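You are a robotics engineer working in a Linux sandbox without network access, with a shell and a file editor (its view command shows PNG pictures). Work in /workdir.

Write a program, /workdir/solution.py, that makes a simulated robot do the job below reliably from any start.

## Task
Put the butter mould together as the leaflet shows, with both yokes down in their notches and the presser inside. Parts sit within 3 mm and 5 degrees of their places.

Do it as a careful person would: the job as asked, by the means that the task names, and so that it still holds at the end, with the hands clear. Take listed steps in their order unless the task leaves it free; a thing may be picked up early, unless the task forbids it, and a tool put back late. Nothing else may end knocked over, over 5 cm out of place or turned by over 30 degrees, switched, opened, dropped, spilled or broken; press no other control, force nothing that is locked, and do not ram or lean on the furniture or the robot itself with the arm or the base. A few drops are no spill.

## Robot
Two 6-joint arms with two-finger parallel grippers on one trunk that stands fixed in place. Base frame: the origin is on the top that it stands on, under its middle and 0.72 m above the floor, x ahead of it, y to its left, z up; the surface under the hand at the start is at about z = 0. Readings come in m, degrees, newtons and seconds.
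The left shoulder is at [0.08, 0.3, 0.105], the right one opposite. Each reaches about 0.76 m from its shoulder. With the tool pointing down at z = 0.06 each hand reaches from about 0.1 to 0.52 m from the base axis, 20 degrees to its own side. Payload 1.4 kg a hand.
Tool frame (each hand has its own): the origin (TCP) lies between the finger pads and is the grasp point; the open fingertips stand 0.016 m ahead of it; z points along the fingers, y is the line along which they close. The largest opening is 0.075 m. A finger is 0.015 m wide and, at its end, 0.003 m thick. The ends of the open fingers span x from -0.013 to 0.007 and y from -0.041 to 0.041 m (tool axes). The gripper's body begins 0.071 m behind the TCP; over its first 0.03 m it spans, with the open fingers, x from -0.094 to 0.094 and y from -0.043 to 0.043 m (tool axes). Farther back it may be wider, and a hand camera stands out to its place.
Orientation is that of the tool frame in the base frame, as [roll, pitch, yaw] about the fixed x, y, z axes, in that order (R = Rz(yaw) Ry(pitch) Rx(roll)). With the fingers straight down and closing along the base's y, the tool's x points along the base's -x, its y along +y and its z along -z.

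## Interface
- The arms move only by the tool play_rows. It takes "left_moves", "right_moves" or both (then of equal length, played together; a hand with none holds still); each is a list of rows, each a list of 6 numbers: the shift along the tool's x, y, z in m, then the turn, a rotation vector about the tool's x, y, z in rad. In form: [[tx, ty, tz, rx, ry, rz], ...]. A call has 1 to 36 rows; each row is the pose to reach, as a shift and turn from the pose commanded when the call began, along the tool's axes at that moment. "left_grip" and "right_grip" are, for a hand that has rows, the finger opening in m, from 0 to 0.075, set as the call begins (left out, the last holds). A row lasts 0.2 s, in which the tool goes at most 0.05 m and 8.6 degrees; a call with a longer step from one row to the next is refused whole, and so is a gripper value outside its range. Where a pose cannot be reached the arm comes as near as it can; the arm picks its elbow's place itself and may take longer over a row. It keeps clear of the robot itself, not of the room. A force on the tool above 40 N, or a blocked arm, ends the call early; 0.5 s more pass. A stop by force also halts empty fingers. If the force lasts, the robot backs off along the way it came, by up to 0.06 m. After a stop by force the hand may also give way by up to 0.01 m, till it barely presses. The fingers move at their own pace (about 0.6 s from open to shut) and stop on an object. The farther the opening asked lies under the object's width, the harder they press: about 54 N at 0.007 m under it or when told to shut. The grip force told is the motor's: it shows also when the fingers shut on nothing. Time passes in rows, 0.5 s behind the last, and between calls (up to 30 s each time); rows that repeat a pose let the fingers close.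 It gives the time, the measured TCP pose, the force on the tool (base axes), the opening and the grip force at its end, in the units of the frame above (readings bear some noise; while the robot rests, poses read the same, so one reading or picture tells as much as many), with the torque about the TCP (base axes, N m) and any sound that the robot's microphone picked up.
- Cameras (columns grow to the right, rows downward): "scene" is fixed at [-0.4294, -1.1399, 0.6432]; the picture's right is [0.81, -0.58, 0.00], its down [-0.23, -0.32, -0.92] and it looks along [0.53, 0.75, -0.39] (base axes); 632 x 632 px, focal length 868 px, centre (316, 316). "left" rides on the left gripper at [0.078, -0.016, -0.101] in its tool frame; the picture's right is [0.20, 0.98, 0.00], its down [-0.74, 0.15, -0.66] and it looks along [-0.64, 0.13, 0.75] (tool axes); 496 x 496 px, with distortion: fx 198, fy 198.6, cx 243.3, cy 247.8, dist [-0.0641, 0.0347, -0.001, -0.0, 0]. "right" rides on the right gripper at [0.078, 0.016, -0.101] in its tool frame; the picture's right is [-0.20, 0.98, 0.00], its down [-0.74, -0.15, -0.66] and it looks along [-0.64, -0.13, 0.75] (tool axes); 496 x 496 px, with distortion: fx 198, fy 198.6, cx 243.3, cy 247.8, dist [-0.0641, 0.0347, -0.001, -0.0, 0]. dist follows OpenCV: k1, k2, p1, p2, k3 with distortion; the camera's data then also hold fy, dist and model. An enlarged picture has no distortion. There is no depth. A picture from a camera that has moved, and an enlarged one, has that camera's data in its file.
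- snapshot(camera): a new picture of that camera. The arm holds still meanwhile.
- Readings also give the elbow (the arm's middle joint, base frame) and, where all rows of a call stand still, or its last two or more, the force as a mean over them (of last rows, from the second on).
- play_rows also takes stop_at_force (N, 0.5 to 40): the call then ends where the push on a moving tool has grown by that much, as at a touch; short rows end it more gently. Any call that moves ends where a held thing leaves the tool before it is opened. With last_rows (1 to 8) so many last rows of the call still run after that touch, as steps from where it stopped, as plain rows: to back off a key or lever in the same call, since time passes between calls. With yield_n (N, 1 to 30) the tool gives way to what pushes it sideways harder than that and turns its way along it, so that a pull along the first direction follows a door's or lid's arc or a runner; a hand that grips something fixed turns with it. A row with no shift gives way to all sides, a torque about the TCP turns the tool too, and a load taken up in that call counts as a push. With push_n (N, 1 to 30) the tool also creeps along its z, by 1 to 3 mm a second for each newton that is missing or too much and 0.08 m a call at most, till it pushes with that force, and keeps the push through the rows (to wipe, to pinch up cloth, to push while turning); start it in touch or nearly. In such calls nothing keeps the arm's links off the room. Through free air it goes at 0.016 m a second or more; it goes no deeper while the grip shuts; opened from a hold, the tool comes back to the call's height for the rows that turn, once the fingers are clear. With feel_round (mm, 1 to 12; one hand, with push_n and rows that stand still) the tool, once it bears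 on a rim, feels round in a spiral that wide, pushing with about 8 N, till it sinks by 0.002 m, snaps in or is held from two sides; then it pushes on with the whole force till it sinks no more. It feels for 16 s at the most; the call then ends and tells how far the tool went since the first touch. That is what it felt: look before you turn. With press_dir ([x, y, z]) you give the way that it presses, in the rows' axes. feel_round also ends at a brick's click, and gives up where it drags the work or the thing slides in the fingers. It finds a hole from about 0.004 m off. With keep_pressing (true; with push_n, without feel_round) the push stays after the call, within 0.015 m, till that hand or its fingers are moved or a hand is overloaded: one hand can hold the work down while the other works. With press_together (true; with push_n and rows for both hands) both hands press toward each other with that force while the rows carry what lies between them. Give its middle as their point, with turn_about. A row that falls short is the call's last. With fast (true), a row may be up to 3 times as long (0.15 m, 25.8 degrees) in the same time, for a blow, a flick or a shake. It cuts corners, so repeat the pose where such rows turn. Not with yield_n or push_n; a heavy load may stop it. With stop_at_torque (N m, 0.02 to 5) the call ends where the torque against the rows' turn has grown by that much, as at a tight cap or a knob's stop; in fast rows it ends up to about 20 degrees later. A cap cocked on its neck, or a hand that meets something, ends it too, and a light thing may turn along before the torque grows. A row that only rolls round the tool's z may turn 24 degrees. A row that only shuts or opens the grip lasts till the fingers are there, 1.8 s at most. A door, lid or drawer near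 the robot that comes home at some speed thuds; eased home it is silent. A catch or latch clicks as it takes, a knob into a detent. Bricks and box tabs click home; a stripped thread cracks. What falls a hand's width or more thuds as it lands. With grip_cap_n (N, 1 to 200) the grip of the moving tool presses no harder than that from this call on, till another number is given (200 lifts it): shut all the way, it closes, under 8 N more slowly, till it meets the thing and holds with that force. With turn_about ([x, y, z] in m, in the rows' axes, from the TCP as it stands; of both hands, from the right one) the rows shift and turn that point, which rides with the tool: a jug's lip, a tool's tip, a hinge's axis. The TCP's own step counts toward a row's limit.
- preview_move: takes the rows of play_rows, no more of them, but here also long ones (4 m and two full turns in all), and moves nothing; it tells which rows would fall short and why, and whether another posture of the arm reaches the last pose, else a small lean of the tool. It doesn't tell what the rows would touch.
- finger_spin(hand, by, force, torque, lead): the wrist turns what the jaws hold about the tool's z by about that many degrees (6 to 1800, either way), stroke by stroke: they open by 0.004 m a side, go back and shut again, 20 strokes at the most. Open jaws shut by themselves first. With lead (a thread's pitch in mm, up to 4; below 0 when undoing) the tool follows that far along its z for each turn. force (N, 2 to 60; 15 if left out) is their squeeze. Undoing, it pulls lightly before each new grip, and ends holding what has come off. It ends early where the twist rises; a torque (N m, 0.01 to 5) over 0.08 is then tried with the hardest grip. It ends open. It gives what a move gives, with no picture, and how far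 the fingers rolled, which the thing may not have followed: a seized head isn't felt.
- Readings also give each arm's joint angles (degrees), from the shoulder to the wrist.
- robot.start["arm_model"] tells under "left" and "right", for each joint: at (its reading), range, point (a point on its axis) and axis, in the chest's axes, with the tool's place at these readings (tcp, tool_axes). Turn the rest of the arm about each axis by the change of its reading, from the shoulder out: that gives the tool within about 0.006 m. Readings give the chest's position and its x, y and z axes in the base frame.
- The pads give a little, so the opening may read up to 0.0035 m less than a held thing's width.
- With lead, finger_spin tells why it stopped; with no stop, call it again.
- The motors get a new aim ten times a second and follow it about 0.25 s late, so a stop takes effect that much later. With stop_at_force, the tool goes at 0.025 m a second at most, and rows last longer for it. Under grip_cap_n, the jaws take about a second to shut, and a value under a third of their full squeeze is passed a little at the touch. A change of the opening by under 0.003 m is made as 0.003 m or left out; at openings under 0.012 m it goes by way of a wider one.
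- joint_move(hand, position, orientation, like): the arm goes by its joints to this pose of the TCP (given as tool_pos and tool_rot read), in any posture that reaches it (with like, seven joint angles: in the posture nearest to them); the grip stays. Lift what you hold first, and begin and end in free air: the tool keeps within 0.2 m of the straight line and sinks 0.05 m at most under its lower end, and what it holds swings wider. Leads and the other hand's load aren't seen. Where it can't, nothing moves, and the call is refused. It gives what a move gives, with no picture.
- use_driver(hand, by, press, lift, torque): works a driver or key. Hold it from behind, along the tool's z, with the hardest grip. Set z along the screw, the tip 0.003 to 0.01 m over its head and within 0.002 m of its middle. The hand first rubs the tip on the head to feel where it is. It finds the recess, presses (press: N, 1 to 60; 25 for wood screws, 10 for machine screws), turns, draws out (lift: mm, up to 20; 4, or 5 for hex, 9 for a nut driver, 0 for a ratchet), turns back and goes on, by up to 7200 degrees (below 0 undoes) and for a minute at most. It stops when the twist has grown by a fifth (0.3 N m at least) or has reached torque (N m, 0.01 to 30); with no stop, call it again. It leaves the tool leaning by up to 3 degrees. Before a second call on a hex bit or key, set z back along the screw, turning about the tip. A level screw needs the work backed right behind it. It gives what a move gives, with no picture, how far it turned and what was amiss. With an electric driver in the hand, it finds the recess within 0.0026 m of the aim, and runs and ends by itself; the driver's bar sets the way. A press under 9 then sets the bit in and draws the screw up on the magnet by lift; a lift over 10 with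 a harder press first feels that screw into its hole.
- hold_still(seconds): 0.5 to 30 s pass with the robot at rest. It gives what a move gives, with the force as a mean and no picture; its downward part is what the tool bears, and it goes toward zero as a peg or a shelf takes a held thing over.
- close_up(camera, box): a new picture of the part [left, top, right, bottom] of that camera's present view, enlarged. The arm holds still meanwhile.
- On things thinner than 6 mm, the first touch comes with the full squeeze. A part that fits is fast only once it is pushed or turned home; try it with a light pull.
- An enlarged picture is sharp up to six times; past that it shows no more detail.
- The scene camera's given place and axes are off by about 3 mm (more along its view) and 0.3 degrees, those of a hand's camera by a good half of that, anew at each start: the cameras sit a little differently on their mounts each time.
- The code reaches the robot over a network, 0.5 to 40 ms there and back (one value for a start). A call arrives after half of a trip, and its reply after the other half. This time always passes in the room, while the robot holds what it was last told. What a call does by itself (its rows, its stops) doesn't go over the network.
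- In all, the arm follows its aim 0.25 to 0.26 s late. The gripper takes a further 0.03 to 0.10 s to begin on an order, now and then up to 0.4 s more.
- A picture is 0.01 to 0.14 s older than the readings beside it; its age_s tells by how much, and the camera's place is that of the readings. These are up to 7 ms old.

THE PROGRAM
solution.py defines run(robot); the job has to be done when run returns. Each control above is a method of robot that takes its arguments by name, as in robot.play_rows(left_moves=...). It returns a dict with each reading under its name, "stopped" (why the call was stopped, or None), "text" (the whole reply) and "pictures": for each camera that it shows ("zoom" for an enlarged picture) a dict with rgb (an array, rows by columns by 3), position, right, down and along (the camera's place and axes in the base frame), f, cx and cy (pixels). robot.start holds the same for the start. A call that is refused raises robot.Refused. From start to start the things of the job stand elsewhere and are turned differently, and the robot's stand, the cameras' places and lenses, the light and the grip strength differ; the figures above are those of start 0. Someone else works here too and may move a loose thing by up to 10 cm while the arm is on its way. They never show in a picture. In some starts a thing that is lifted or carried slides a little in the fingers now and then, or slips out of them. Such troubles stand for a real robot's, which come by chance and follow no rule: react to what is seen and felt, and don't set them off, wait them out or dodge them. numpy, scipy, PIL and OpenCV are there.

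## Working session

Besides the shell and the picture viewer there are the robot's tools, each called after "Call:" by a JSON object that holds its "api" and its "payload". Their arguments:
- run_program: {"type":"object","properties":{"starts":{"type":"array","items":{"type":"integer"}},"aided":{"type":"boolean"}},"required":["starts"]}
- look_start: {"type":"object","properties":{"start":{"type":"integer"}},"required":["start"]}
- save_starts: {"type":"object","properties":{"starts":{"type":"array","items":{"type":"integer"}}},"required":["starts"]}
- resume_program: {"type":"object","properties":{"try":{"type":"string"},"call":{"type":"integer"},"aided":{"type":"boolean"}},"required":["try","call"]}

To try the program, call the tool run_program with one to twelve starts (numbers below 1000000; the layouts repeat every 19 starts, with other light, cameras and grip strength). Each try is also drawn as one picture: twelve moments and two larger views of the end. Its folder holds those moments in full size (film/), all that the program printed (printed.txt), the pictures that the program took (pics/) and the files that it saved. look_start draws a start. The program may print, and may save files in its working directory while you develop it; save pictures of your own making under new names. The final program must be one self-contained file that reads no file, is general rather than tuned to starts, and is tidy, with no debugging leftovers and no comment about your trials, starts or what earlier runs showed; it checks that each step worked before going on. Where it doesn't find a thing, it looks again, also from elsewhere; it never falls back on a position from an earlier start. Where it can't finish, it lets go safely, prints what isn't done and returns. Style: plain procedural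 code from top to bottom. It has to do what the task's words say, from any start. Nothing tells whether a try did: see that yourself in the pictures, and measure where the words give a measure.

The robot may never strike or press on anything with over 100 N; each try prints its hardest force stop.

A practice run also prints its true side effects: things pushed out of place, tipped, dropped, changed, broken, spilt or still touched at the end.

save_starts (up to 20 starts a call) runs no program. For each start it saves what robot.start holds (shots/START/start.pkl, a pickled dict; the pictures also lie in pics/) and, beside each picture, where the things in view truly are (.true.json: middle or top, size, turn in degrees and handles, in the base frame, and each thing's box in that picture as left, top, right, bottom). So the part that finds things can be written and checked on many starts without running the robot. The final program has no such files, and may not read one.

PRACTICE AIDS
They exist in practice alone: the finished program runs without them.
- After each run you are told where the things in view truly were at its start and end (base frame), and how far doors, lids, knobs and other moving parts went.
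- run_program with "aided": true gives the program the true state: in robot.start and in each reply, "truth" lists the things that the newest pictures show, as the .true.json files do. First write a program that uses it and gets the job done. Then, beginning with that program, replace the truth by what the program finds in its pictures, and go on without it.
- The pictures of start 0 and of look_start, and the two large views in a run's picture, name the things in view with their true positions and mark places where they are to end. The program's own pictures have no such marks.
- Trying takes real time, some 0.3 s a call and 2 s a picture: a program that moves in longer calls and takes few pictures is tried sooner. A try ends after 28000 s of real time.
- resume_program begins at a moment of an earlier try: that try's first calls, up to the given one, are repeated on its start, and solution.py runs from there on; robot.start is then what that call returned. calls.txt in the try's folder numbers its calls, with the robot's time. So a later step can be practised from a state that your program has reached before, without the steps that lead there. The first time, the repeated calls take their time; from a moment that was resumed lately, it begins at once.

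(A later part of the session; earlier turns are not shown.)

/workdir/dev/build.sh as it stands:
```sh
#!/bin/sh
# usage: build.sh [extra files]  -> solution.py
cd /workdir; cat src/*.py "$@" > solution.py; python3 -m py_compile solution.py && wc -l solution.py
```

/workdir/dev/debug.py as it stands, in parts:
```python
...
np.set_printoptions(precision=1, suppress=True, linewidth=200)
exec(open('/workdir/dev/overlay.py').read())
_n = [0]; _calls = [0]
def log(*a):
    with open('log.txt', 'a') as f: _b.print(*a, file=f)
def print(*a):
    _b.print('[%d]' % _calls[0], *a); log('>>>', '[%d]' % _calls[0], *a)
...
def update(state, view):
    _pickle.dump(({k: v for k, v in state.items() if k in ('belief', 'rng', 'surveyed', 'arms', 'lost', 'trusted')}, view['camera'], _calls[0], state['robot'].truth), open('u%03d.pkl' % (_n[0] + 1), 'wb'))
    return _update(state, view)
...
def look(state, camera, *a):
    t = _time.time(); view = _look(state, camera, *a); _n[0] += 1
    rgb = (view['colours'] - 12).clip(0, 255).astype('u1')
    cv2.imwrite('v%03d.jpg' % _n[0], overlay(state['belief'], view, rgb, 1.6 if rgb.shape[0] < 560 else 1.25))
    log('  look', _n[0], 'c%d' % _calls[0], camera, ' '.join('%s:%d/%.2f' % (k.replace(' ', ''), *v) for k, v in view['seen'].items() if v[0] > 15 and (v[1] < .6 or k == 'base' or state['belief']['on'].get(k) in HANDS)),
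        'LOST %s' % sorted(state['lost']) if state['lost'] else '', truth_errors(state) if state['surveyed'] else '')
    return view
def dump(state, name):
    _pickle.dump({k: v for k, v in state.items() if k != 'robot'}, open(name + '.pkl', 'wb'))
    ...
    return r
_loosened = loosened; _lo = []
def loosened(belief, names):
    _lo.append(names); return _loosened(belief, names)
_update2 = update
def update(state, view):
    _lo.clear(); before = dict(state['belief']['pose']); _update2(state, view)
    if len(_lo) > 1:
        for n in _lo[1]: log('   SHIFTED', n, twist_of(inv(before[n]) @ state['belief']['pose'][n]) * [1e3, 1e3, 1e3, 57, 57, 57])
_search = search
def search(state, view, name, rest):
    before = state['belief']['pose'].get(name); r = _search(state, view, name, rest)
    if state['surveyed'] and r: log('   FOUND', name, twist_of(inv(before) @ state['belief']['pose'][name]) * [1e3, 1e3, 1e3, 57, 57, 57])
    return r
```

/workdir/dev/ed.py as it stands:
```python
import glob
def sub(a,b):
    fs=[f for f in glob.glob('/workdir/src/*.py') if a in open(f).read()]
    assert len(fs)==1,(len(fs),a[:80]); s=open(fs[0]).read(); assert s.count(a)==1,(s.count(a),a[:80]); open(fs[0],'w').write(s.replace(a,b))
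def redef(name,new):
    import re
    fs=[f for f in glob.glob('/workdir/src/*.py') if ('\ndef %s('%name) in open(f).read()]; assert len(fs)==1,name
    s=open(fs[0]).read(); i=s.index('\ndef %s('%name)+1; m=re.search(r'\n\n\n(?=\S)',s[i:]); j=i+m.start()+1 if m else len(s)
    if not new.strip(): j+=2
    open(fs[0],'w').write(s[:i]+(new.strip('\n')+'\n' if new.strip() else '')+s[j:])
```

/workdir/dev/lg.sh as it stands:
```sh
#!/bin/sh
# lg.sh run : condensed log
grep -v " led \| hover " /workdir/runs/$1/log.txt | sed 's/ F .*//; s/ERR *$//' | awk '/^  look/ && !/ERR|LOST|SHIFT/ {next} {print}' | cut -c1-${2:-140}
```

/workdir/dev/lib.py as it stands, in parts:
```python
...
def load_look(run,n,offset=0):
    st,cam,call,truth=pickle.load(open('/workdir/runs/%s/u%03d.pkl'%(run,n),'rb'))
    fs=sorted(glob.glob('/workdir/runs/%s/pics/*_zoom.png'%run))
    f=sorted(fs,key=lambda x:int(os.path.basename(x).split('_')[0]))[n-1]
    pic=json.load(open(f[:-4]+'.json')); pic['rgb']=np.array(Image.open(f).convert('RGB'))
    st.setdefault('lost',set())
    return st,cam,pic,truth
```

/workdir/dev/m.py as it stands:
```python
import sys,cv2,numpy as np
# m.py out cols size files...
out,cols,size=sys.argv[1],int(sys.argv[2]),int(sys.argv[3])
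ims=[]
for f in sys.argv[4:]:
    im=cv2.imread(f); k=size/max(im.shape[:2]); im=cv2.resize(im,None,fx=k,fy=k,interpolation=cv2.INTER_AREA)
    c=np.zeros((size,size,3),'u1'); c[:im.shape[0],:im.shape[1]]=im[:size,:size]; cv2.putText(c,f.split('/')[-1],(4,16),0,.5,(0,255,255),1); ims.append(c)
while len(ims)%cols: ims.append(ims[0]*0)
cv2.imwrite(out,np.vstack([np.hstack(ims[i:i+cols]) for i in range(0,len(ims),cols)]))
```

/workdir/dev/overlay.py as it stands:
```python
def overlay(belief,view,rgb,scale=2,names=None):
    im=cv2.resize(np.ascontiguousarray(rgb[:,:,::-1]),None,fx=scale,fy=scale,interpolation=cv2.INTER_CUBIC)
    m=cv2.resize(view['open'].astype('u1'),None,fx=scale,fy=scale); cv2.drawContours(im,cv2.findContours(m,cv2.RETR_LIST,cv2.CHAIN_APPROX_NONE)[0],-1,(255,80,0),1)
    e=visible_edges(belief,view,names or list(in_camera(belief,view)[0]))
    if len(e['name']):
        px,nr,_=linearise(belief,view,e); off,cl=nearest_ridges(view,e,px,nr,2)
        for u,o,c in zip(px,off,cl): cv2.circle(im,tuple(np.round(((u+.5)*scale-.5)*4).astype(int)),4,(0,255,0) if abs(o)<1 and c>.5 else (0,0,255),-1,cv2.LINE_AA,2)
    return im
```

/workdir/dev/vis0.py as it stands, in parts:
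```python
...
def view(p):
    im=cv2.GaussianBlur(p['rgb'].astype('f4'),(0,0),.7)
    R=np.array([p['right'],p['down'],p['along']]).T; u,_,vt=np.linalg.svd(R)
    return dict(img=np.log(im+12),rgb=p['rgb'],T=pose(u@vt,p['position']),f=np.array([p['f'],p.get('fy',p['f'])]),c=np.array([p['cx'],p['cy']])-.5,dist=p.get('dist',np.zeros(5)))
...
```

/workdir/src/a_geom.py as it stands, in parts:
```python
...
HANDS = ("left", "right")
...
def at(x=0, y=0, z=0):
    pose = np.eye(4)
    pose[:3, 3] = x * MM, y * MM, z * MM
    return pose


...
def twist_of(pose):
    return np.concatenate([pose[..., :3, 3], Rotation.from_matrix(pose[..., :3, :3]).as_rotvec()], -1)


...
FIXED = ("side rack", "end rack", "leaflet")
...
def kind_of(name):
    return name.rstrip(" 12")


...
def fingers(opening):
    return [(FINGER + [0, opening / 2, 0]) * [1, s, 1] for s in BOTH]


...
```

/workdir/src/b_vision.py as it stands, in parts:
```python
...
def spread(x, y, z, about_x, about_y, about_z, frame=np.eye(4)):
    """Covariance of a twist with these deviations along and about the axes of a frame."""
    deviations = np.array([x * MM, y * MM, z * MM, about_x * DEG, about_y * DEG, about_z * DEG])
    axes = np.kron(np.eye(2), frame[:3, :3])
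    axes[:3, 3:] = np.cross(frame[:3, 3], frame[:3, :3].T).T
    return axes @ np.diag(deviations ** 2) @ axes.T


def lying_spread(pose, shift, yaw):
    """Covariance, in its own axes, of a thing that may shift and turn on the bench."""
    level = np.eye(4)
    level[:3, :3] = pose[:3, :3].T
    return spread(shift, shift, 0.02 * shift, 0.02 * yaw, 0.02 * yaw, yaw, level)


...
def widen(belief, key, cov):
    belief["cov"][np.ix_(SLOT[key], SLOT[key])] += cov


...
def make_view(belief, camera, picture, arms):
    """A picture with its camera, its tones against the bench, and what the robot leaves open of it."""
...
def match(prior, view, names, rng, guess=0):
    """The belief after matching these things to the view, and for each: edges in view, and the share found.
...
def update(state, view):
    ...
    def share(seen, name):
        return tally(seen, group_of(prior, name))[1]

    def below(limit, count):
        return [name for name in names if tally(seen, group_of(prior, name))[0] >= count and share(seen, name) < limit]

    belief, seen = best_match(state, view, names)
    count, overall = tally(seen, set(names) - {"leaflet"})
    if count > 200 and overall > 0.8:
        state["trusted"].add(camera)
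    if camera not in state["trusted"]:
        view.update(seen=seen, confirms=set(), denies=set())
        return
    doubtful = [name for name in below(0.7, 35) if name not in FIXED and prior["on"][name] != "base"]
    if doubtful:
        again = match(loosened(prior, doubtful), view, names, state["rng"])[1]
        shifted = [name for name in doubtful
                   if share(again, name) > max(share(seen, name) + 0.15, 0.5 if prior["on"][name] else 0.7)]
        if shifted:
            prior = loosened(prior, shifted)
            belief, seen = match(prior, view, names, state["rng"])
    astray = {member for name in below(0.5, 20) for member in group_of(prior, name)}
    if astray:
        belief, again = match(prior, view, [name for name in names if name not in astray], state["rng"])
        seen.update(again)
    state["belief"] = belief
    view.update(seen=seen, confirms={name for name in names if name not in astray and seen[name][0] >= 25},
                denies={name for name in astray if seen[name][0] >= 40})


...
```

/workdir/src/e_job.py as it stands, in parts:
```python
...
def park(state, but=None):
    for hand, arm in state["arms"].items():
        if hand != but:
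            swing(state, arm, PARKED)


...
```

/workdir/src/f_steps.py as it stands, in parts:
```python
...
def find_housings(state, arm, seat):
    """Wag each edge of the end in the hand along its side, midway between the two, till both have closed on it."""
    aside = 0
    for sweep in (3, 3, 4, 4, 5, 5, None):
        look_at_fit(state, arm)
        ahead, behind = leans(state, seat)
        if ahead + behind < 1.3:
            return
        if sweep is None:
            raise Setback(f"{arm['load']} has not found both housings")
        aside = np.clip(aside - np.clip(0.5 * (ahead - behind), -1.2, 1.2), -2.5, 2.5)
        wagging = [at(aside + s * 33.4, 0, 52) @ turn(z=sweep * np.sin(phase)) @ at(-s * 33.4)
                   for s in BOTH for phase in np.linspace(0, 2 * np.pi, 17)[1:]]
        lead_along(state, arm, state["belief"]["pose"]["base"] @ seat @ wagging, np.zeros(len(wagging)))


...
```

```bash
cd /workdir; sh dev/lg.sh 019_start15 170 | sed -n '20,75p'; sed -n '165,185p' runs/019_start15/calls.txt | cut -c1-200
```

```text
  base moved [3.5 0.5] -0.7 q [ 50.   7. 109.  48.   9.  34.]
TAKE side 1 right call 65 [ 0.  0. 52.] [ 0.1 -0.  -1. ]
   SHIFTED base [0.4 0.7 0.  0.  0.  0. ]
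 fit side 1 call 78 right (1, 1) hold [ 1.1  0.2 51.7]
   SHIFTED side 1 [-1.  -0.1 -5.4 -0.   1.3  0. ]
      end [-0.6  0.6 -0.6] [-0.2  0.4  0.3]
  base moved [-0.7 -2.1] -0.2 q [33. 21. 95. 71. -3. 19.]
TAKE end 2 right call 95 [ 0.  0. 54.] [ 0.3  0.  -1. ]
  look 39 c105 right end2:53/0.92 base:28/0.96   ERR end2[ 4 -1  0]
 fit end 2 call 107 right (-1, 1) hold [-0.5 -0.7 54. ]
      leans -0.2 0.2
      end [ 0.3 -0.1  1. ] [ 0.  -0.1 -0.1]
  base moved [-0.3 -0.2] -0.2 q [ 50.  -7. 123.  53. -13. -53.]
TAKE end 1 right call 126 [ 0.  0. 54.] [ 0.3  0.  -1. ]
  look 50 c136 right end1:54/0.93 base:119/1.00   ERR end1[ 4  0 -1]
 fit end 1 call 138 right (-1, 1) hold [-0.6 -0.2 55.1]
      leans -0.3 0.0
  look 56 c154 right siderack:29/0.59 yoke1:32/0.53 base:151/0.99   ERR end1[ 2  0 -2]
  look 57 c155 scene end2:18/0.44 base:93/0.90   ERR end1[ 2  0 -2]
      end [ 1.5  0.  -1.2] [-0.2  0.2 -0.4]
  base moved [0.1 0.2] 0.1 q [ 39.  17.  97.  58. -15. -64.]
  look 58 c159 right end1:64/0.39 base:219/0.93 LOST ['end 1'] 
  look 59 c160 scene end2:18/0.50 base:90/0.93 LOST ['end 1'] 
  look 60 c162 scene base:79/0.84 LOST ['end 1'] 
TAKE yoke 2 left call 164 [ 0.   0.  44.5] [ 0.3  0.  -1. ]
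 fit yoke 2 call 179 left (1, 1) hold [ 0.2  0.6 44.2]
>>> [180]   !! play_rows stopped in row 5 (left hand): the held thing left the tool; the commanded pose is now the measured one ['heard: thud']
  base moved [ 0. -0.] -0.0 q [-30.  -2.  95.  67.  -0.  -7.]
>>> [181] Setback: yoke 2 has left the fingers
TAKE yoke 1 left call 181 [ 0.  0. 44.] [ 0.  0. -1.]
  look 65 c183 left yoke2:114/0.23 LOST ['yoke 2'] 
  look 66 c186 left yoke2:115/0.23 LOST ['yoke 2'] 
  look 67 c190 left yoke1:69/0.93 yoke2:117/0.19 LOST ['yoke 2']  ERR yoke1[-1 -3  0]
STAND yoke 1 call 192
  look 68 c194 left yoke1:69/0.59 yoke2:100/0.17 base:50/0.98 LOST ['yoke 2']  ERR yoke1[-6 23 38] yoke1[-6 -2 -1]
  look 69 c204 left yoke1:141/0.56 yoke2:102/0.38 base:78/0.97 LOST ['yoke 2']  ERR yoke1[16 18 12] yoke1-tilt90 yoke1-tilt8
  look 70 c205 scene yoke1:137/0.20 yoke2:134/0.04 LOST ['yoke 1', 'yoke 2'] 
   SHIFTED yoke 1 [-1.9  8.3  0.   0.   0.  -6.3]
  look 71 c209 scene end2:17/0.59 yoke2:136/0.15 base:78/0.85 LOST ['yoke 2']  ERR yoke1[23 24 12] yoke1-tilt90 yoke1[ 4  8 -7] yoke1-tilt8
  look 72 c211 left end2:49/0.31 yoke1:145/0.59 yoke2:130/0.15 base:152/0.96 LOST ['yoke 2']  ERR yoke1[22 23 12] yoke1-tilt90 yoke1[ 3  7 -7] yoke1-tilt8
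  look 73 c213 left end1:24/0.50 yoke2:118/0.10 base:106/0.93 LOST ['yoke 2']  ERR yoke1[21 22 12] yoke1-tilt90 yoke1[ 2  6 -7] yoke1-tilt8
  look 74 c215 left yoke1:137/0.45 LOST ['yoke 1', 'yoke 2'] 
  look 75 c218 right end2:48/0.48 yoke2:62/0.00 base:229/0.74 LOST ['yoke 1', 'yoke 2'] 
  look 76 c220 right end2:38/0.55 yoke2:51/0.39 base:275/0.80 LOST ['yoke 2']  ERR yoke1[21 23 12] yoke1-tilt90 yoke1[ 2  7 -7] yoke1-tilt8
  look 77 c222 right  LOST ['yoke 2']  ERR yoke1[21 23 12] yoke1-tilt90 yoke1[ 2  7 -7] yoke1-tilt8
  look 78 c225 left yoke2:111/0.11 base:67/0.94 LOST ['yoke 2']  ERR yoke1[21 23 12] yoke1-tilt90 yoke1[ 2  7 -7] yoke1-tilt8
  look 79 c227 left yoke2:140/0.10 base:185/0.91 LOST ['yoke 2']  ERR yoke1[21 22 12] yoke1-tilt90 yoke1[ 2  6 -7] yoke1-tilt8
  look 80 c229 left yoke1:139/0.52 yoke2:128/0.30 LOST ['yoke 2']  ERR yoke1[20 21 12] yoke1-tilt90 yoke1-tilt8
  look 81 c231 left  LOST ['yoke 2']  ERR yoke1[20 21 12] yoke1-tilt90 yoke1-tilt8
  look 82 c234 right end2:38/0.42 yoke2:58/0.00 base:209/0.83 LOST ['yoke 2']  ERR yoke1[20 22 12] yoke1-tilt90 yoke1-tilt8
   FOUND yoke 1 [-17.4   4.2  -0.2  -0.   -0.1  -4.8]
  look 83 c236 right end2:39/0.46 yoke1:135/0.49 yoke2:123/0.14 base:279/0.62 LOST ['yoke 2']  ERR yoke1[17 39 12] yoke1-tilt90 yoke1[-2 23 -7] yoke1-tilt8
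  look 84 c238 right base:144/0.96 LOST ['yoke 2']  ERR yoke1[17 40 12] yoke1-tilt90 yoke1[-2 24 -7] yoke1-tilt8
  look 85 c240 right  LOST ['yoke 2']  ERR yoke1[17 40 12] yoke1-tilt90 yoke1[-2 24 -7] yoke1-tilt8
>>> [240] Setback: not found: yoke 2
TAKE yoke 1 left call 240 [ 0.   0.  44.5] [ 0.3  0.  -1. ]
165 302.6 s play_rows
166 302.6 s close_up
167 304.1 s play_rows
168 306.3 s play_rows
169 306.3 s close_up
170 307.8 s play_rows
171 309.1 s play_rows
172 310.4 s play_rows
173 311.7 s play_rows
174 312.8 s play_rows
175 314.4 s play_rows
176 316.5 s play_rows
177 316.5 s close_up
178 317.8 s play_rows
179 320.7 s play_rows
180 322.9 s play_rows
181 323.6 s joint_move
182 328.0 s play_rows
183 328.0 s close_up
184 330.6 s play_rows
185 332.7 s play_rows
```

View /workdir/runs/019_start15/film.png

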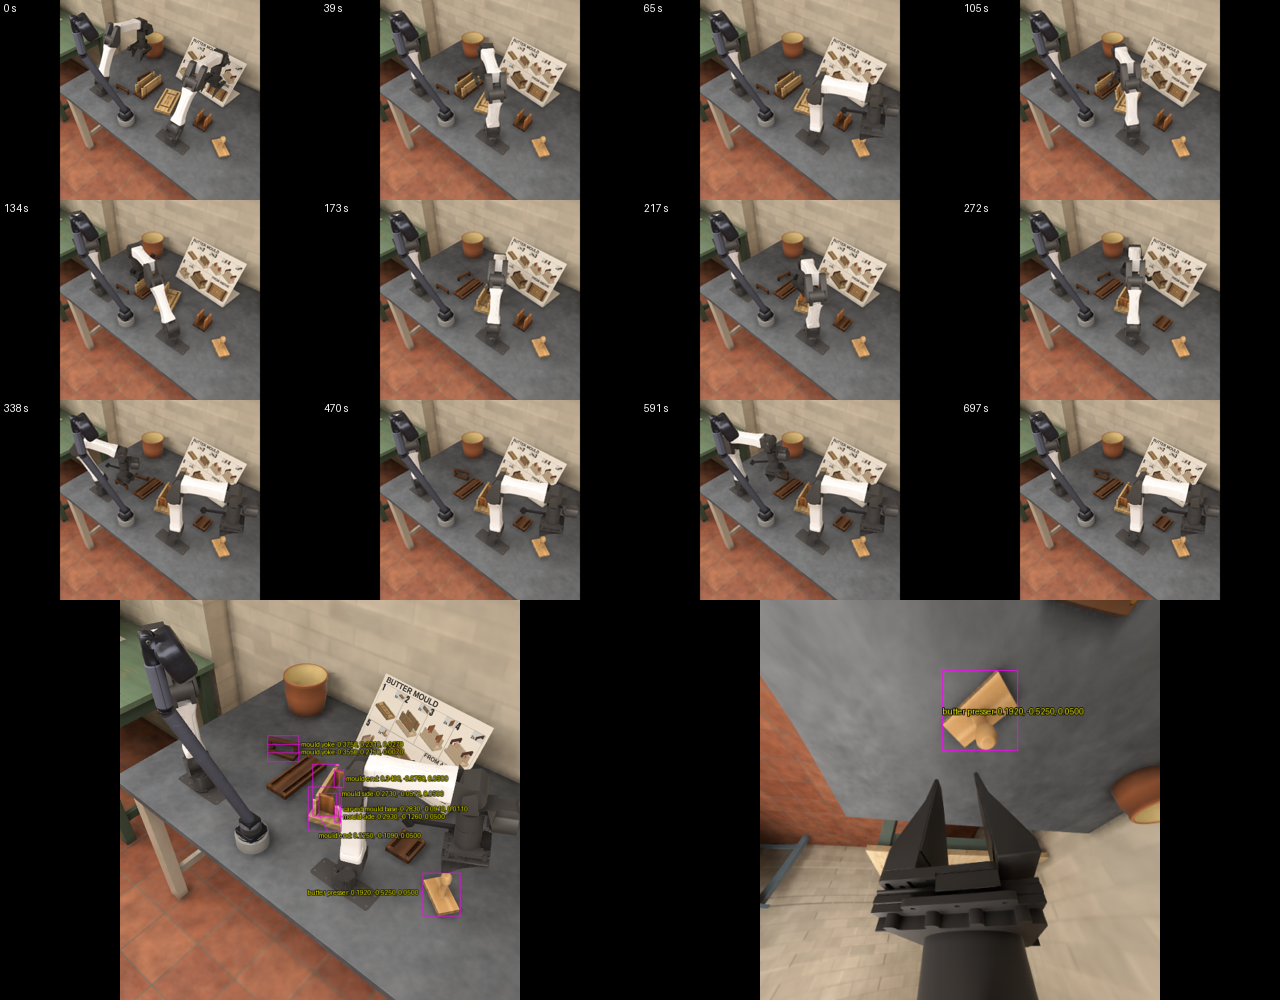

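```bash
cd /workdir; python3 - <<'EOF'
import glob,re,numpy as np
for f in sorted(glob.glob('runs/01[789]_*/log.txt')):
    out=[]
    for l in open(f):
        m=re.search(r'(SHIFTED|FOUND) (\w+ ?\d?) ?\[(.*)\]',l)
        if m:
            v=np.array(m.group(3).split(),float)
            if np.linalg.norm(v[:3])>2.8 or np.abs(v[3:]).max()>3: out.append('%s %s %s'%(m.group(1)[0],m.group(2),v.round().astype(int).tolist()))
    print(f[5:-8],*out[:9],sep=' | ')
EOF
sh dev/lg.sh 019_start18 170 | sed -n '5,25p'; sh dev/lg.sh 019_start13 170 | grep -A14 "TAKE yoke 1" | head -40;  sh dev/lg.sh 019_start14 170 | grep -B22 "not found both" | cut -c1-120
```

```text
017_start2
017_start3
017_start5
017_start6
018_start10 | S side 2 [1, 0, -5, 0, -1, 0] | S side 1 [-4, 0, -2, 0, 4, 0] | S end 2 [0, 0, -3, 0, -4, 0]
018_start11
018_start6 | S base  [-16, 0, 0, 0, 0, -1] | S end 1 [-14, -10, 0, 0, 0, -2] | S end 2 [-15, -10, 0, 1, 0, -2] | S presser  [0, 11, 0, 0, 0, 0] | S presser  [-20, 10, 0, 0, 0, -2] | S base  [14, -3, 0, 0, 0, 0] | S end 2 [-2, -4, 0, 0, 0, -5]
018_start7
018_start8
018_start9
019_start12 | S end 2 [2, 0, -1, 0, -4, 0] | S end 1 [4, 0, 0, 0, -4, 0]
019_start13
019_start14 | S end 1 [-4, 0, 0, 0, 2, 0] | S end 1 [-3, 0, 0, 0, 1, 0] | S end 1 [3, 0, 0, 0, -1, 0]
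019_start15 | S side 1 [-1, 0, -5, 0, 1, 0] | S yoke 1 [-2, 8, 0, 0, 0, -6] | F yoke 1 [-17, 4, 0, 0, 0, -5] | S yoke 1 [16, 0, 0, 0, 0, 2] | S yoke 1 [2, -3, 0, 0, 0, 3] | S yoke 1 [-2, 4, 0, 0, 0, -4] | S yoke 1 [3, -2, 0, 0, 0, 4] | S yoke 2 [4, -25, 0, 0, 0, 1]
019_start16 | S presser  [2, -3, 0, 0, 0, -1]
019_start17 | S end 2 [7, 0, -7, 0, -6, 0] | S presser  [-1, 6, -4, 4, 1, 0]
019_start18 | S side 1 [-1, -1, -14, 0, -3, 0] | S side 1 [-1, 0, -6, 0, 2, 0] | S end 1 [4, 0, -3, 0, -3, 0]
019_start19
019_start20 | F presser  [-26, 49, 0, 0, 0, 0]
  look 11 c32 scene    ERR side1[ 6  1 17]
>>> [32] Setback: side 1 is not seen where it should be
 fit side 1 call 34 left (1, 1) hold [ 0.2 -0.  50.9]
  look 12 c36 left base:215/0.96 side1:158/0.30   ERR side1[ 1  2 21]
   SHIFTED side 1 [ 0. -0.  0. -0. -0. -0.]
  look 13 c37 scene base:448/0.96 side1:138/0.33   ERR side1[ 1  2 22]
      end [-3.  -5.9 65. ] [-4.5  3.  -0. ]
  base moved [0.5 0.2] 0.1 q [-60.  36.  55.  80.  -5. -28.]
>>> [37] Setback: side 1 is not seen where it should be
 fit side 1 call 39 left (-1, 1) hold [ 0.2 -0.  50.9]
   SHIFTED side 1 [ -0.7  -0.9 -13.6   0.4  -3.1  -0.1]
  look 14 c41 left base:213/1.00 side1:160/0.57   ERR side1[-3  1  6]
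   SHIFTED side 1 [-0.6 -0.  -5.9 -0.   1.5 -0.1]
      end [-0.1  0.6  2.2] [-0.4  0.1  0.3]
  base moved [-4.9  2.9] 0.8 q [-60.  33.  71.  68. -10. -28.]
TAKE side 2 right call 58 [-25.   0.  52.] [ 0.3 -0.  -1. ]
  look 23 c69 right base:127/1.00 side2:113/0.98   ERR side2[ 3  1 -1]
 fit side 2 call 71 right (1, 1) hold [-24.7  -1.1  51. ]
  settle [ 2.3 -1.1  2.4] [-0.1 -0.3 -0.1]
  settle [ 2.4 -0.7  2.5] [-0.2 -0.2 -0.1]
      end [-0.2  0.3  2.6] [ 0.2 -0.6  0.1]
TAKE yoke 1 left call 164 [ 0.  0. 44.] [ 0.  0. -1.]
 fit yoke 1 call 178 left (-1, 1) hold [ 0.6 -0.8 44.9]
  look 60 c180 left base:146/0.85 yoke1:66/0.71   ERR yoke1[ 0  3 -1]
  look 61 c181 scene base:180/0.92 yoke1:56/0.79   ERR yoke1[ 0  2 -2]
  look 62 c183 left base:145/0.90 yoke1:66/0.62   ERR yoke1[-1  3 -1]
      end [-0.9  4.6  6.5] [-1.   0.1 -0.4]
  base moved [0.4 0.4] -0.0 q [-52.   8. 100.  75.   4.  91.]
>>> [189] Setback: yoke 1 did not go home
 fit yoke 1 call 191 left (-1, 1) hold [ 0.7 -0.6 45.8]
      end [-1.3 -1.4 -0.1] [ 0.3 -0.3  0.1]
  base moved [ 0.2 -0.2] 0.0 q [-38.  13.  96.  74.   2. -74.]
TAKE yoke 2 left call 206 [ 0.   0.  44.4] [ 0.1  0.  -1. ]
  look 73 c216 left yoke2:68/0.84   ERR yoke2[3 4 0]
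STAND yoke 2 call 218
TAKE yoke 2 right call 229 [ 0.   0.  44.5] [-0.3  0.  -1. ]
  look 47 c134 scene base:240/0.90 end1:30/0.83   ERR side1-tilt2 side2-tilt6
      leans 5.6 1.8
  look 48 c136 right base:234/0.96 end1:38/0.61   ERR side2-tilt6
  look 49 c137 scene base:241/0.91 end1:29/0.97   ERR side2-tilt6
      leans 5.5 0.2
  look 50 c139 right base:234/0.99 end1:39/0.64   ERR side2-tilt6
  look 51 c140 scene base:243/0.91 end1:30/0.90   ERR side2-tilt6
      leans 5.3 0.5
  look 52 c142 right base:234/0.95 end1:39/0.64   ERR side2-tilt6
  look 53 c143 scene side1:144/0.59 base:242/0.91 end1:29/0.83   ERR side2-tilt6
      leans 5.2 1.6
  look 54 c145 right base:188/0.95 end1:40/0.70   ERR side1-tilt3 side2-tilt5
  look 55 c146 scene base:204/0.90 end1:30/0.83   ERR side1-tilt3 side2-tilt5
      leans 4.9 2.6
  look 56 c148 right base:189/0.91 end1:41/0.66   ERR side1-tilt3 side2-tilt5
  look 57 c149 scene base:198/0.90 end1:30/0.83   ERR side1-tilt3 side2-tilt5
      leans 4.5 3.0
  look 58 c151 right base:234/0.89 end1:40/0.68   ERR side1-tilt2 side2-tilt4
  look 59 c152 scene base:244/0.91 end1:29/0.93   ERR side1-tilt2 side2-tilt4
      leans 3.9 1.8
      end [ 0.3  0.1 53.3] [0.2 0.9 0.8]
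  base moved [-0.   0.1] -0.1 q [ 30. -19. 121.  62.   1.   5.]
>>> [152] Setback: end 1 has not found both housings
```

```bash
cd /workdir/runs; python3 ../dev/m.py /tmp/a.jpg 3 600 019_start15/v063.jpg 019_start15/v064.jpg 019_start15/v065.jpg 019_start18/v010.jpg 019_start18/v011.jpg $(ls 019_start19/v*.jpg | tail -1)
```

```text
(no output)
```

View /tmp/a.jpg

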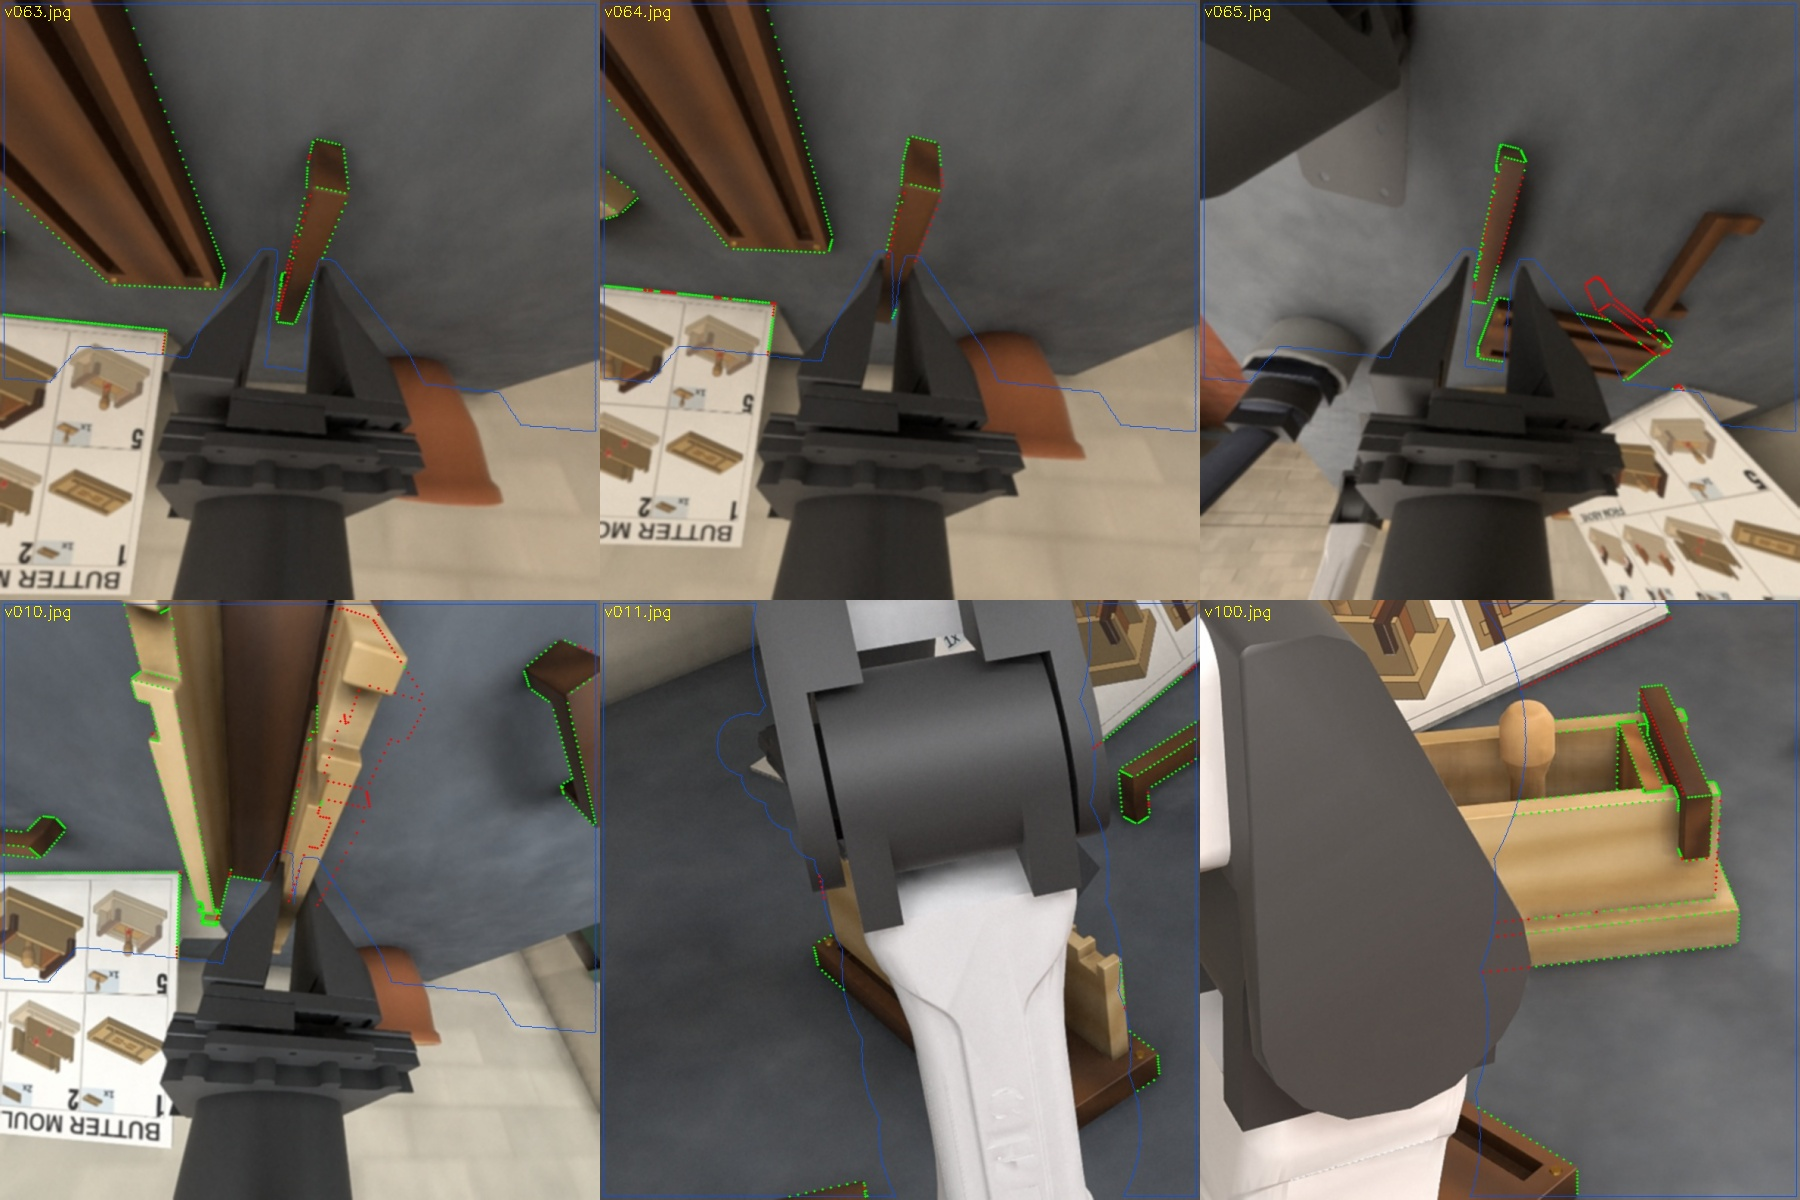

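```bash
cd /workdir; cat > /tmp/e.py <<'EOF'
import sys; sys.path.insert(0,'/workdir/dev')
from ed import *
redef('loosened','''
def loosened(belief, names, slid=0):
    """The belief with room for these things to have been pushed, or to have slid about so many mm in the fingers."""
    belief = copy.deepcopy(belief)
    for name in names:
        pose = belief["pose"][name]
        if belief["on"][name]:
            belief["pose"][name] = pose = pose @ at(z=-slid)
            widen(belief, name, spread(5, 0, 5, 0, 7, 0, inv(pose)))
        else:
            widen(belief, name, lying_spread(pose, 10, 6) + spread(0, 0, 0, 4 * (kind_of(name) in ("side", "end")), 0, 0))
    return belief
''')
sub('''    doubtful = [name for name in below(0.7, 35) if name not in FIXED and prior["on"][name] != "base"]
    if doubtful:
        again = match(loosened(prior, doubtful), view, names, state["rng"])[1]
        shifted = [name for name in doubtful
                   if share(again, name) > max(share(seen, name) + 0.15, 0.5 if prior["on"][name] else 0.7)]
        if shifted:
            prior = loosened(prior, shifted)
            belief, seen = match(prior, view, names, state["rng"])
''','''    unchanged = prior
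    for slid in (0, 9, 18, 27):
        doubtful = [name for name in below(0.6 if slid else 0.7, 35) if name not in FIXED
                    and (prior["on"][name] in HANDS or prior["on"][name] is None and not slid)]
        if doubtful:
            again = match(loosened(unchanged, doubtful, slid), view, names, state["rng"])[1]
            shifted = [name for name in doubtful if again[name][0] >= 25 and share(again, name) > max(
                share(seen, name) + 0.15, 0.5 if prior["on"][name] and not slid else 0.7)]
            if shifted:
                prior = loosened(unchanged, shifted, slid)
                belief, seen = match(prior, view, names, state["rng"])
''')
sub('''        aside = np.clip(aside - np.clip(0.5 * (ahead - behind), -1.2, 1.2), -2.5, 2.5)''',
'''        # A side that leans as far as it can is wedged in its groove, and tells nothing of where the middle is.
        aside = np.clip(aside - 0.5 * (ahead * (ahead < 4.3) - behind * (behind < 4.3)), -2.5, 2.5)''')
EOF
python3 /tmp/e.py; cat > /tmp/t.py <<'EOF'
exec(open('dev/lib.py').read())
for run,ns in (('019_start18',(10,11,12,13)),('018_start6',(75,76,77)),('019_start17',range(38,44))):
  for n in ns:
    st,cam,pic,truth=load_look(run,n); view=make_view(st['belief'],cam,pic,st['arms']); b=st['belief']
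    name=[a['load'] for a in st['arms'].values() if a['load']]
    if not name: continue
    name=name[0]; t=time.time(); update(st,view); print(run,n,cam,name,view['seen'][name],twist_of(inv(b['pose'][name])@st['belief']['pose'][name])*[1e3,1e3,1e3,57,57,57],'%.1f'%(time.time()-t))
EOF
python3 /tmp/t.py
```

```text
019_start18 10 left side 1 (np.int64(162), np.float64(0.9876543209876543)) [ -2.51  -0.55 -17.35   0.15   0.42   0.01] 0.9
019_start18 11 scene side 1 (np.int64(6), np.float64(0.0)) [ 0. -0.  0. -0. -0. -0.] 0.1
019_start18 12 left side 1 (np.int64(159), np.float64(0.9433962264150944)) [ -0.59  -0.45 -20.22   0.29  -1.59  -0.09] 1.3
019_start18 13 scene side 1 (np.int64(165), np.float64(0.8106382978723403)) [ -1.34  -1.1  -20.64   0.25  -1.37   0.12] 1.3
018_start6 75 right end 2 (np.int64(41), np.float64(0.6097560975609756)) [ 3.92  0.03 -3.41  0.05 -5.96  0.02] 1.0
018_start6 76 scene end 2 (np.int64(55), np.float64(0.43636363636363634)) [-0.03  0.01  0.03 -0.   -0.    0.01] 2.0
018_start6 77 right end 2 (np.int64(37), np.float64(0.5945945945945946)) [ 3.77  0.02 -3.14  0.04 -6.02  0.01] 2.0
019_start17 38 right side 1 (np.int64(95), np.float64(0.9368421052631579)) [ 0.04 -0.01 -0.02 -0.01 -0.03  0.  ] 0.2
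019_start17 39 scene side 1 (np.int64(184), np.float64(0.6902173913043478)) [ 0.01  0.12  0.01  0.1  -0.03  0.  ] 0.6
```

```bash
cd /workdir; python3 - <<'EOF'
s=open('dev/debug.py').read()
i=s.index('_loosened = loosened'); j=s.index('_search = search')
s=s[:i]+'''_update2 = update
def update(state, view):
    before = dict(state['belief']['pose']); _update2(state, view)
    for n, p in before.items():
        d = twist_of(inv(p) @ state['belief']['pose'][n]) * [1e3, 1e3, 1e3, 57, 57, 57]
        if state['surveyed'] and (norm(d[:3]) > (2.8 if state['belief']['on'][n] else 7) or abs(d[4:]).max() > 3): log('   SHIFTED', n, 'held' if state['belief']['on'][n] in HANDS else '', d)
'''+s[j:]
open('dev/debug.py','w').write(s)
EOF
cat > dev/x_dropstop.py <<'EOF'


_go_on2 = go_on
def go_on(state):
    try: return _go_on2(state)
    except Setback as e:
        if 'left the fingers' not in str(e): raise
        print('DROP', e); dump(state, 'drop%03d' % _calls[0])
        for h in HANDS: look(state, h)
        park(state); look(state, 'scene')
        for t in state['robot'].truth or []:
            if t['tilt'] > 8: print(t['name'], t['centre'], t['tilt'], t['yaw'])
        return True
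EOF
sh dev/build.sh dev/debug.py dev/x_dropstop.py
```

```text
1825 solution.py
```

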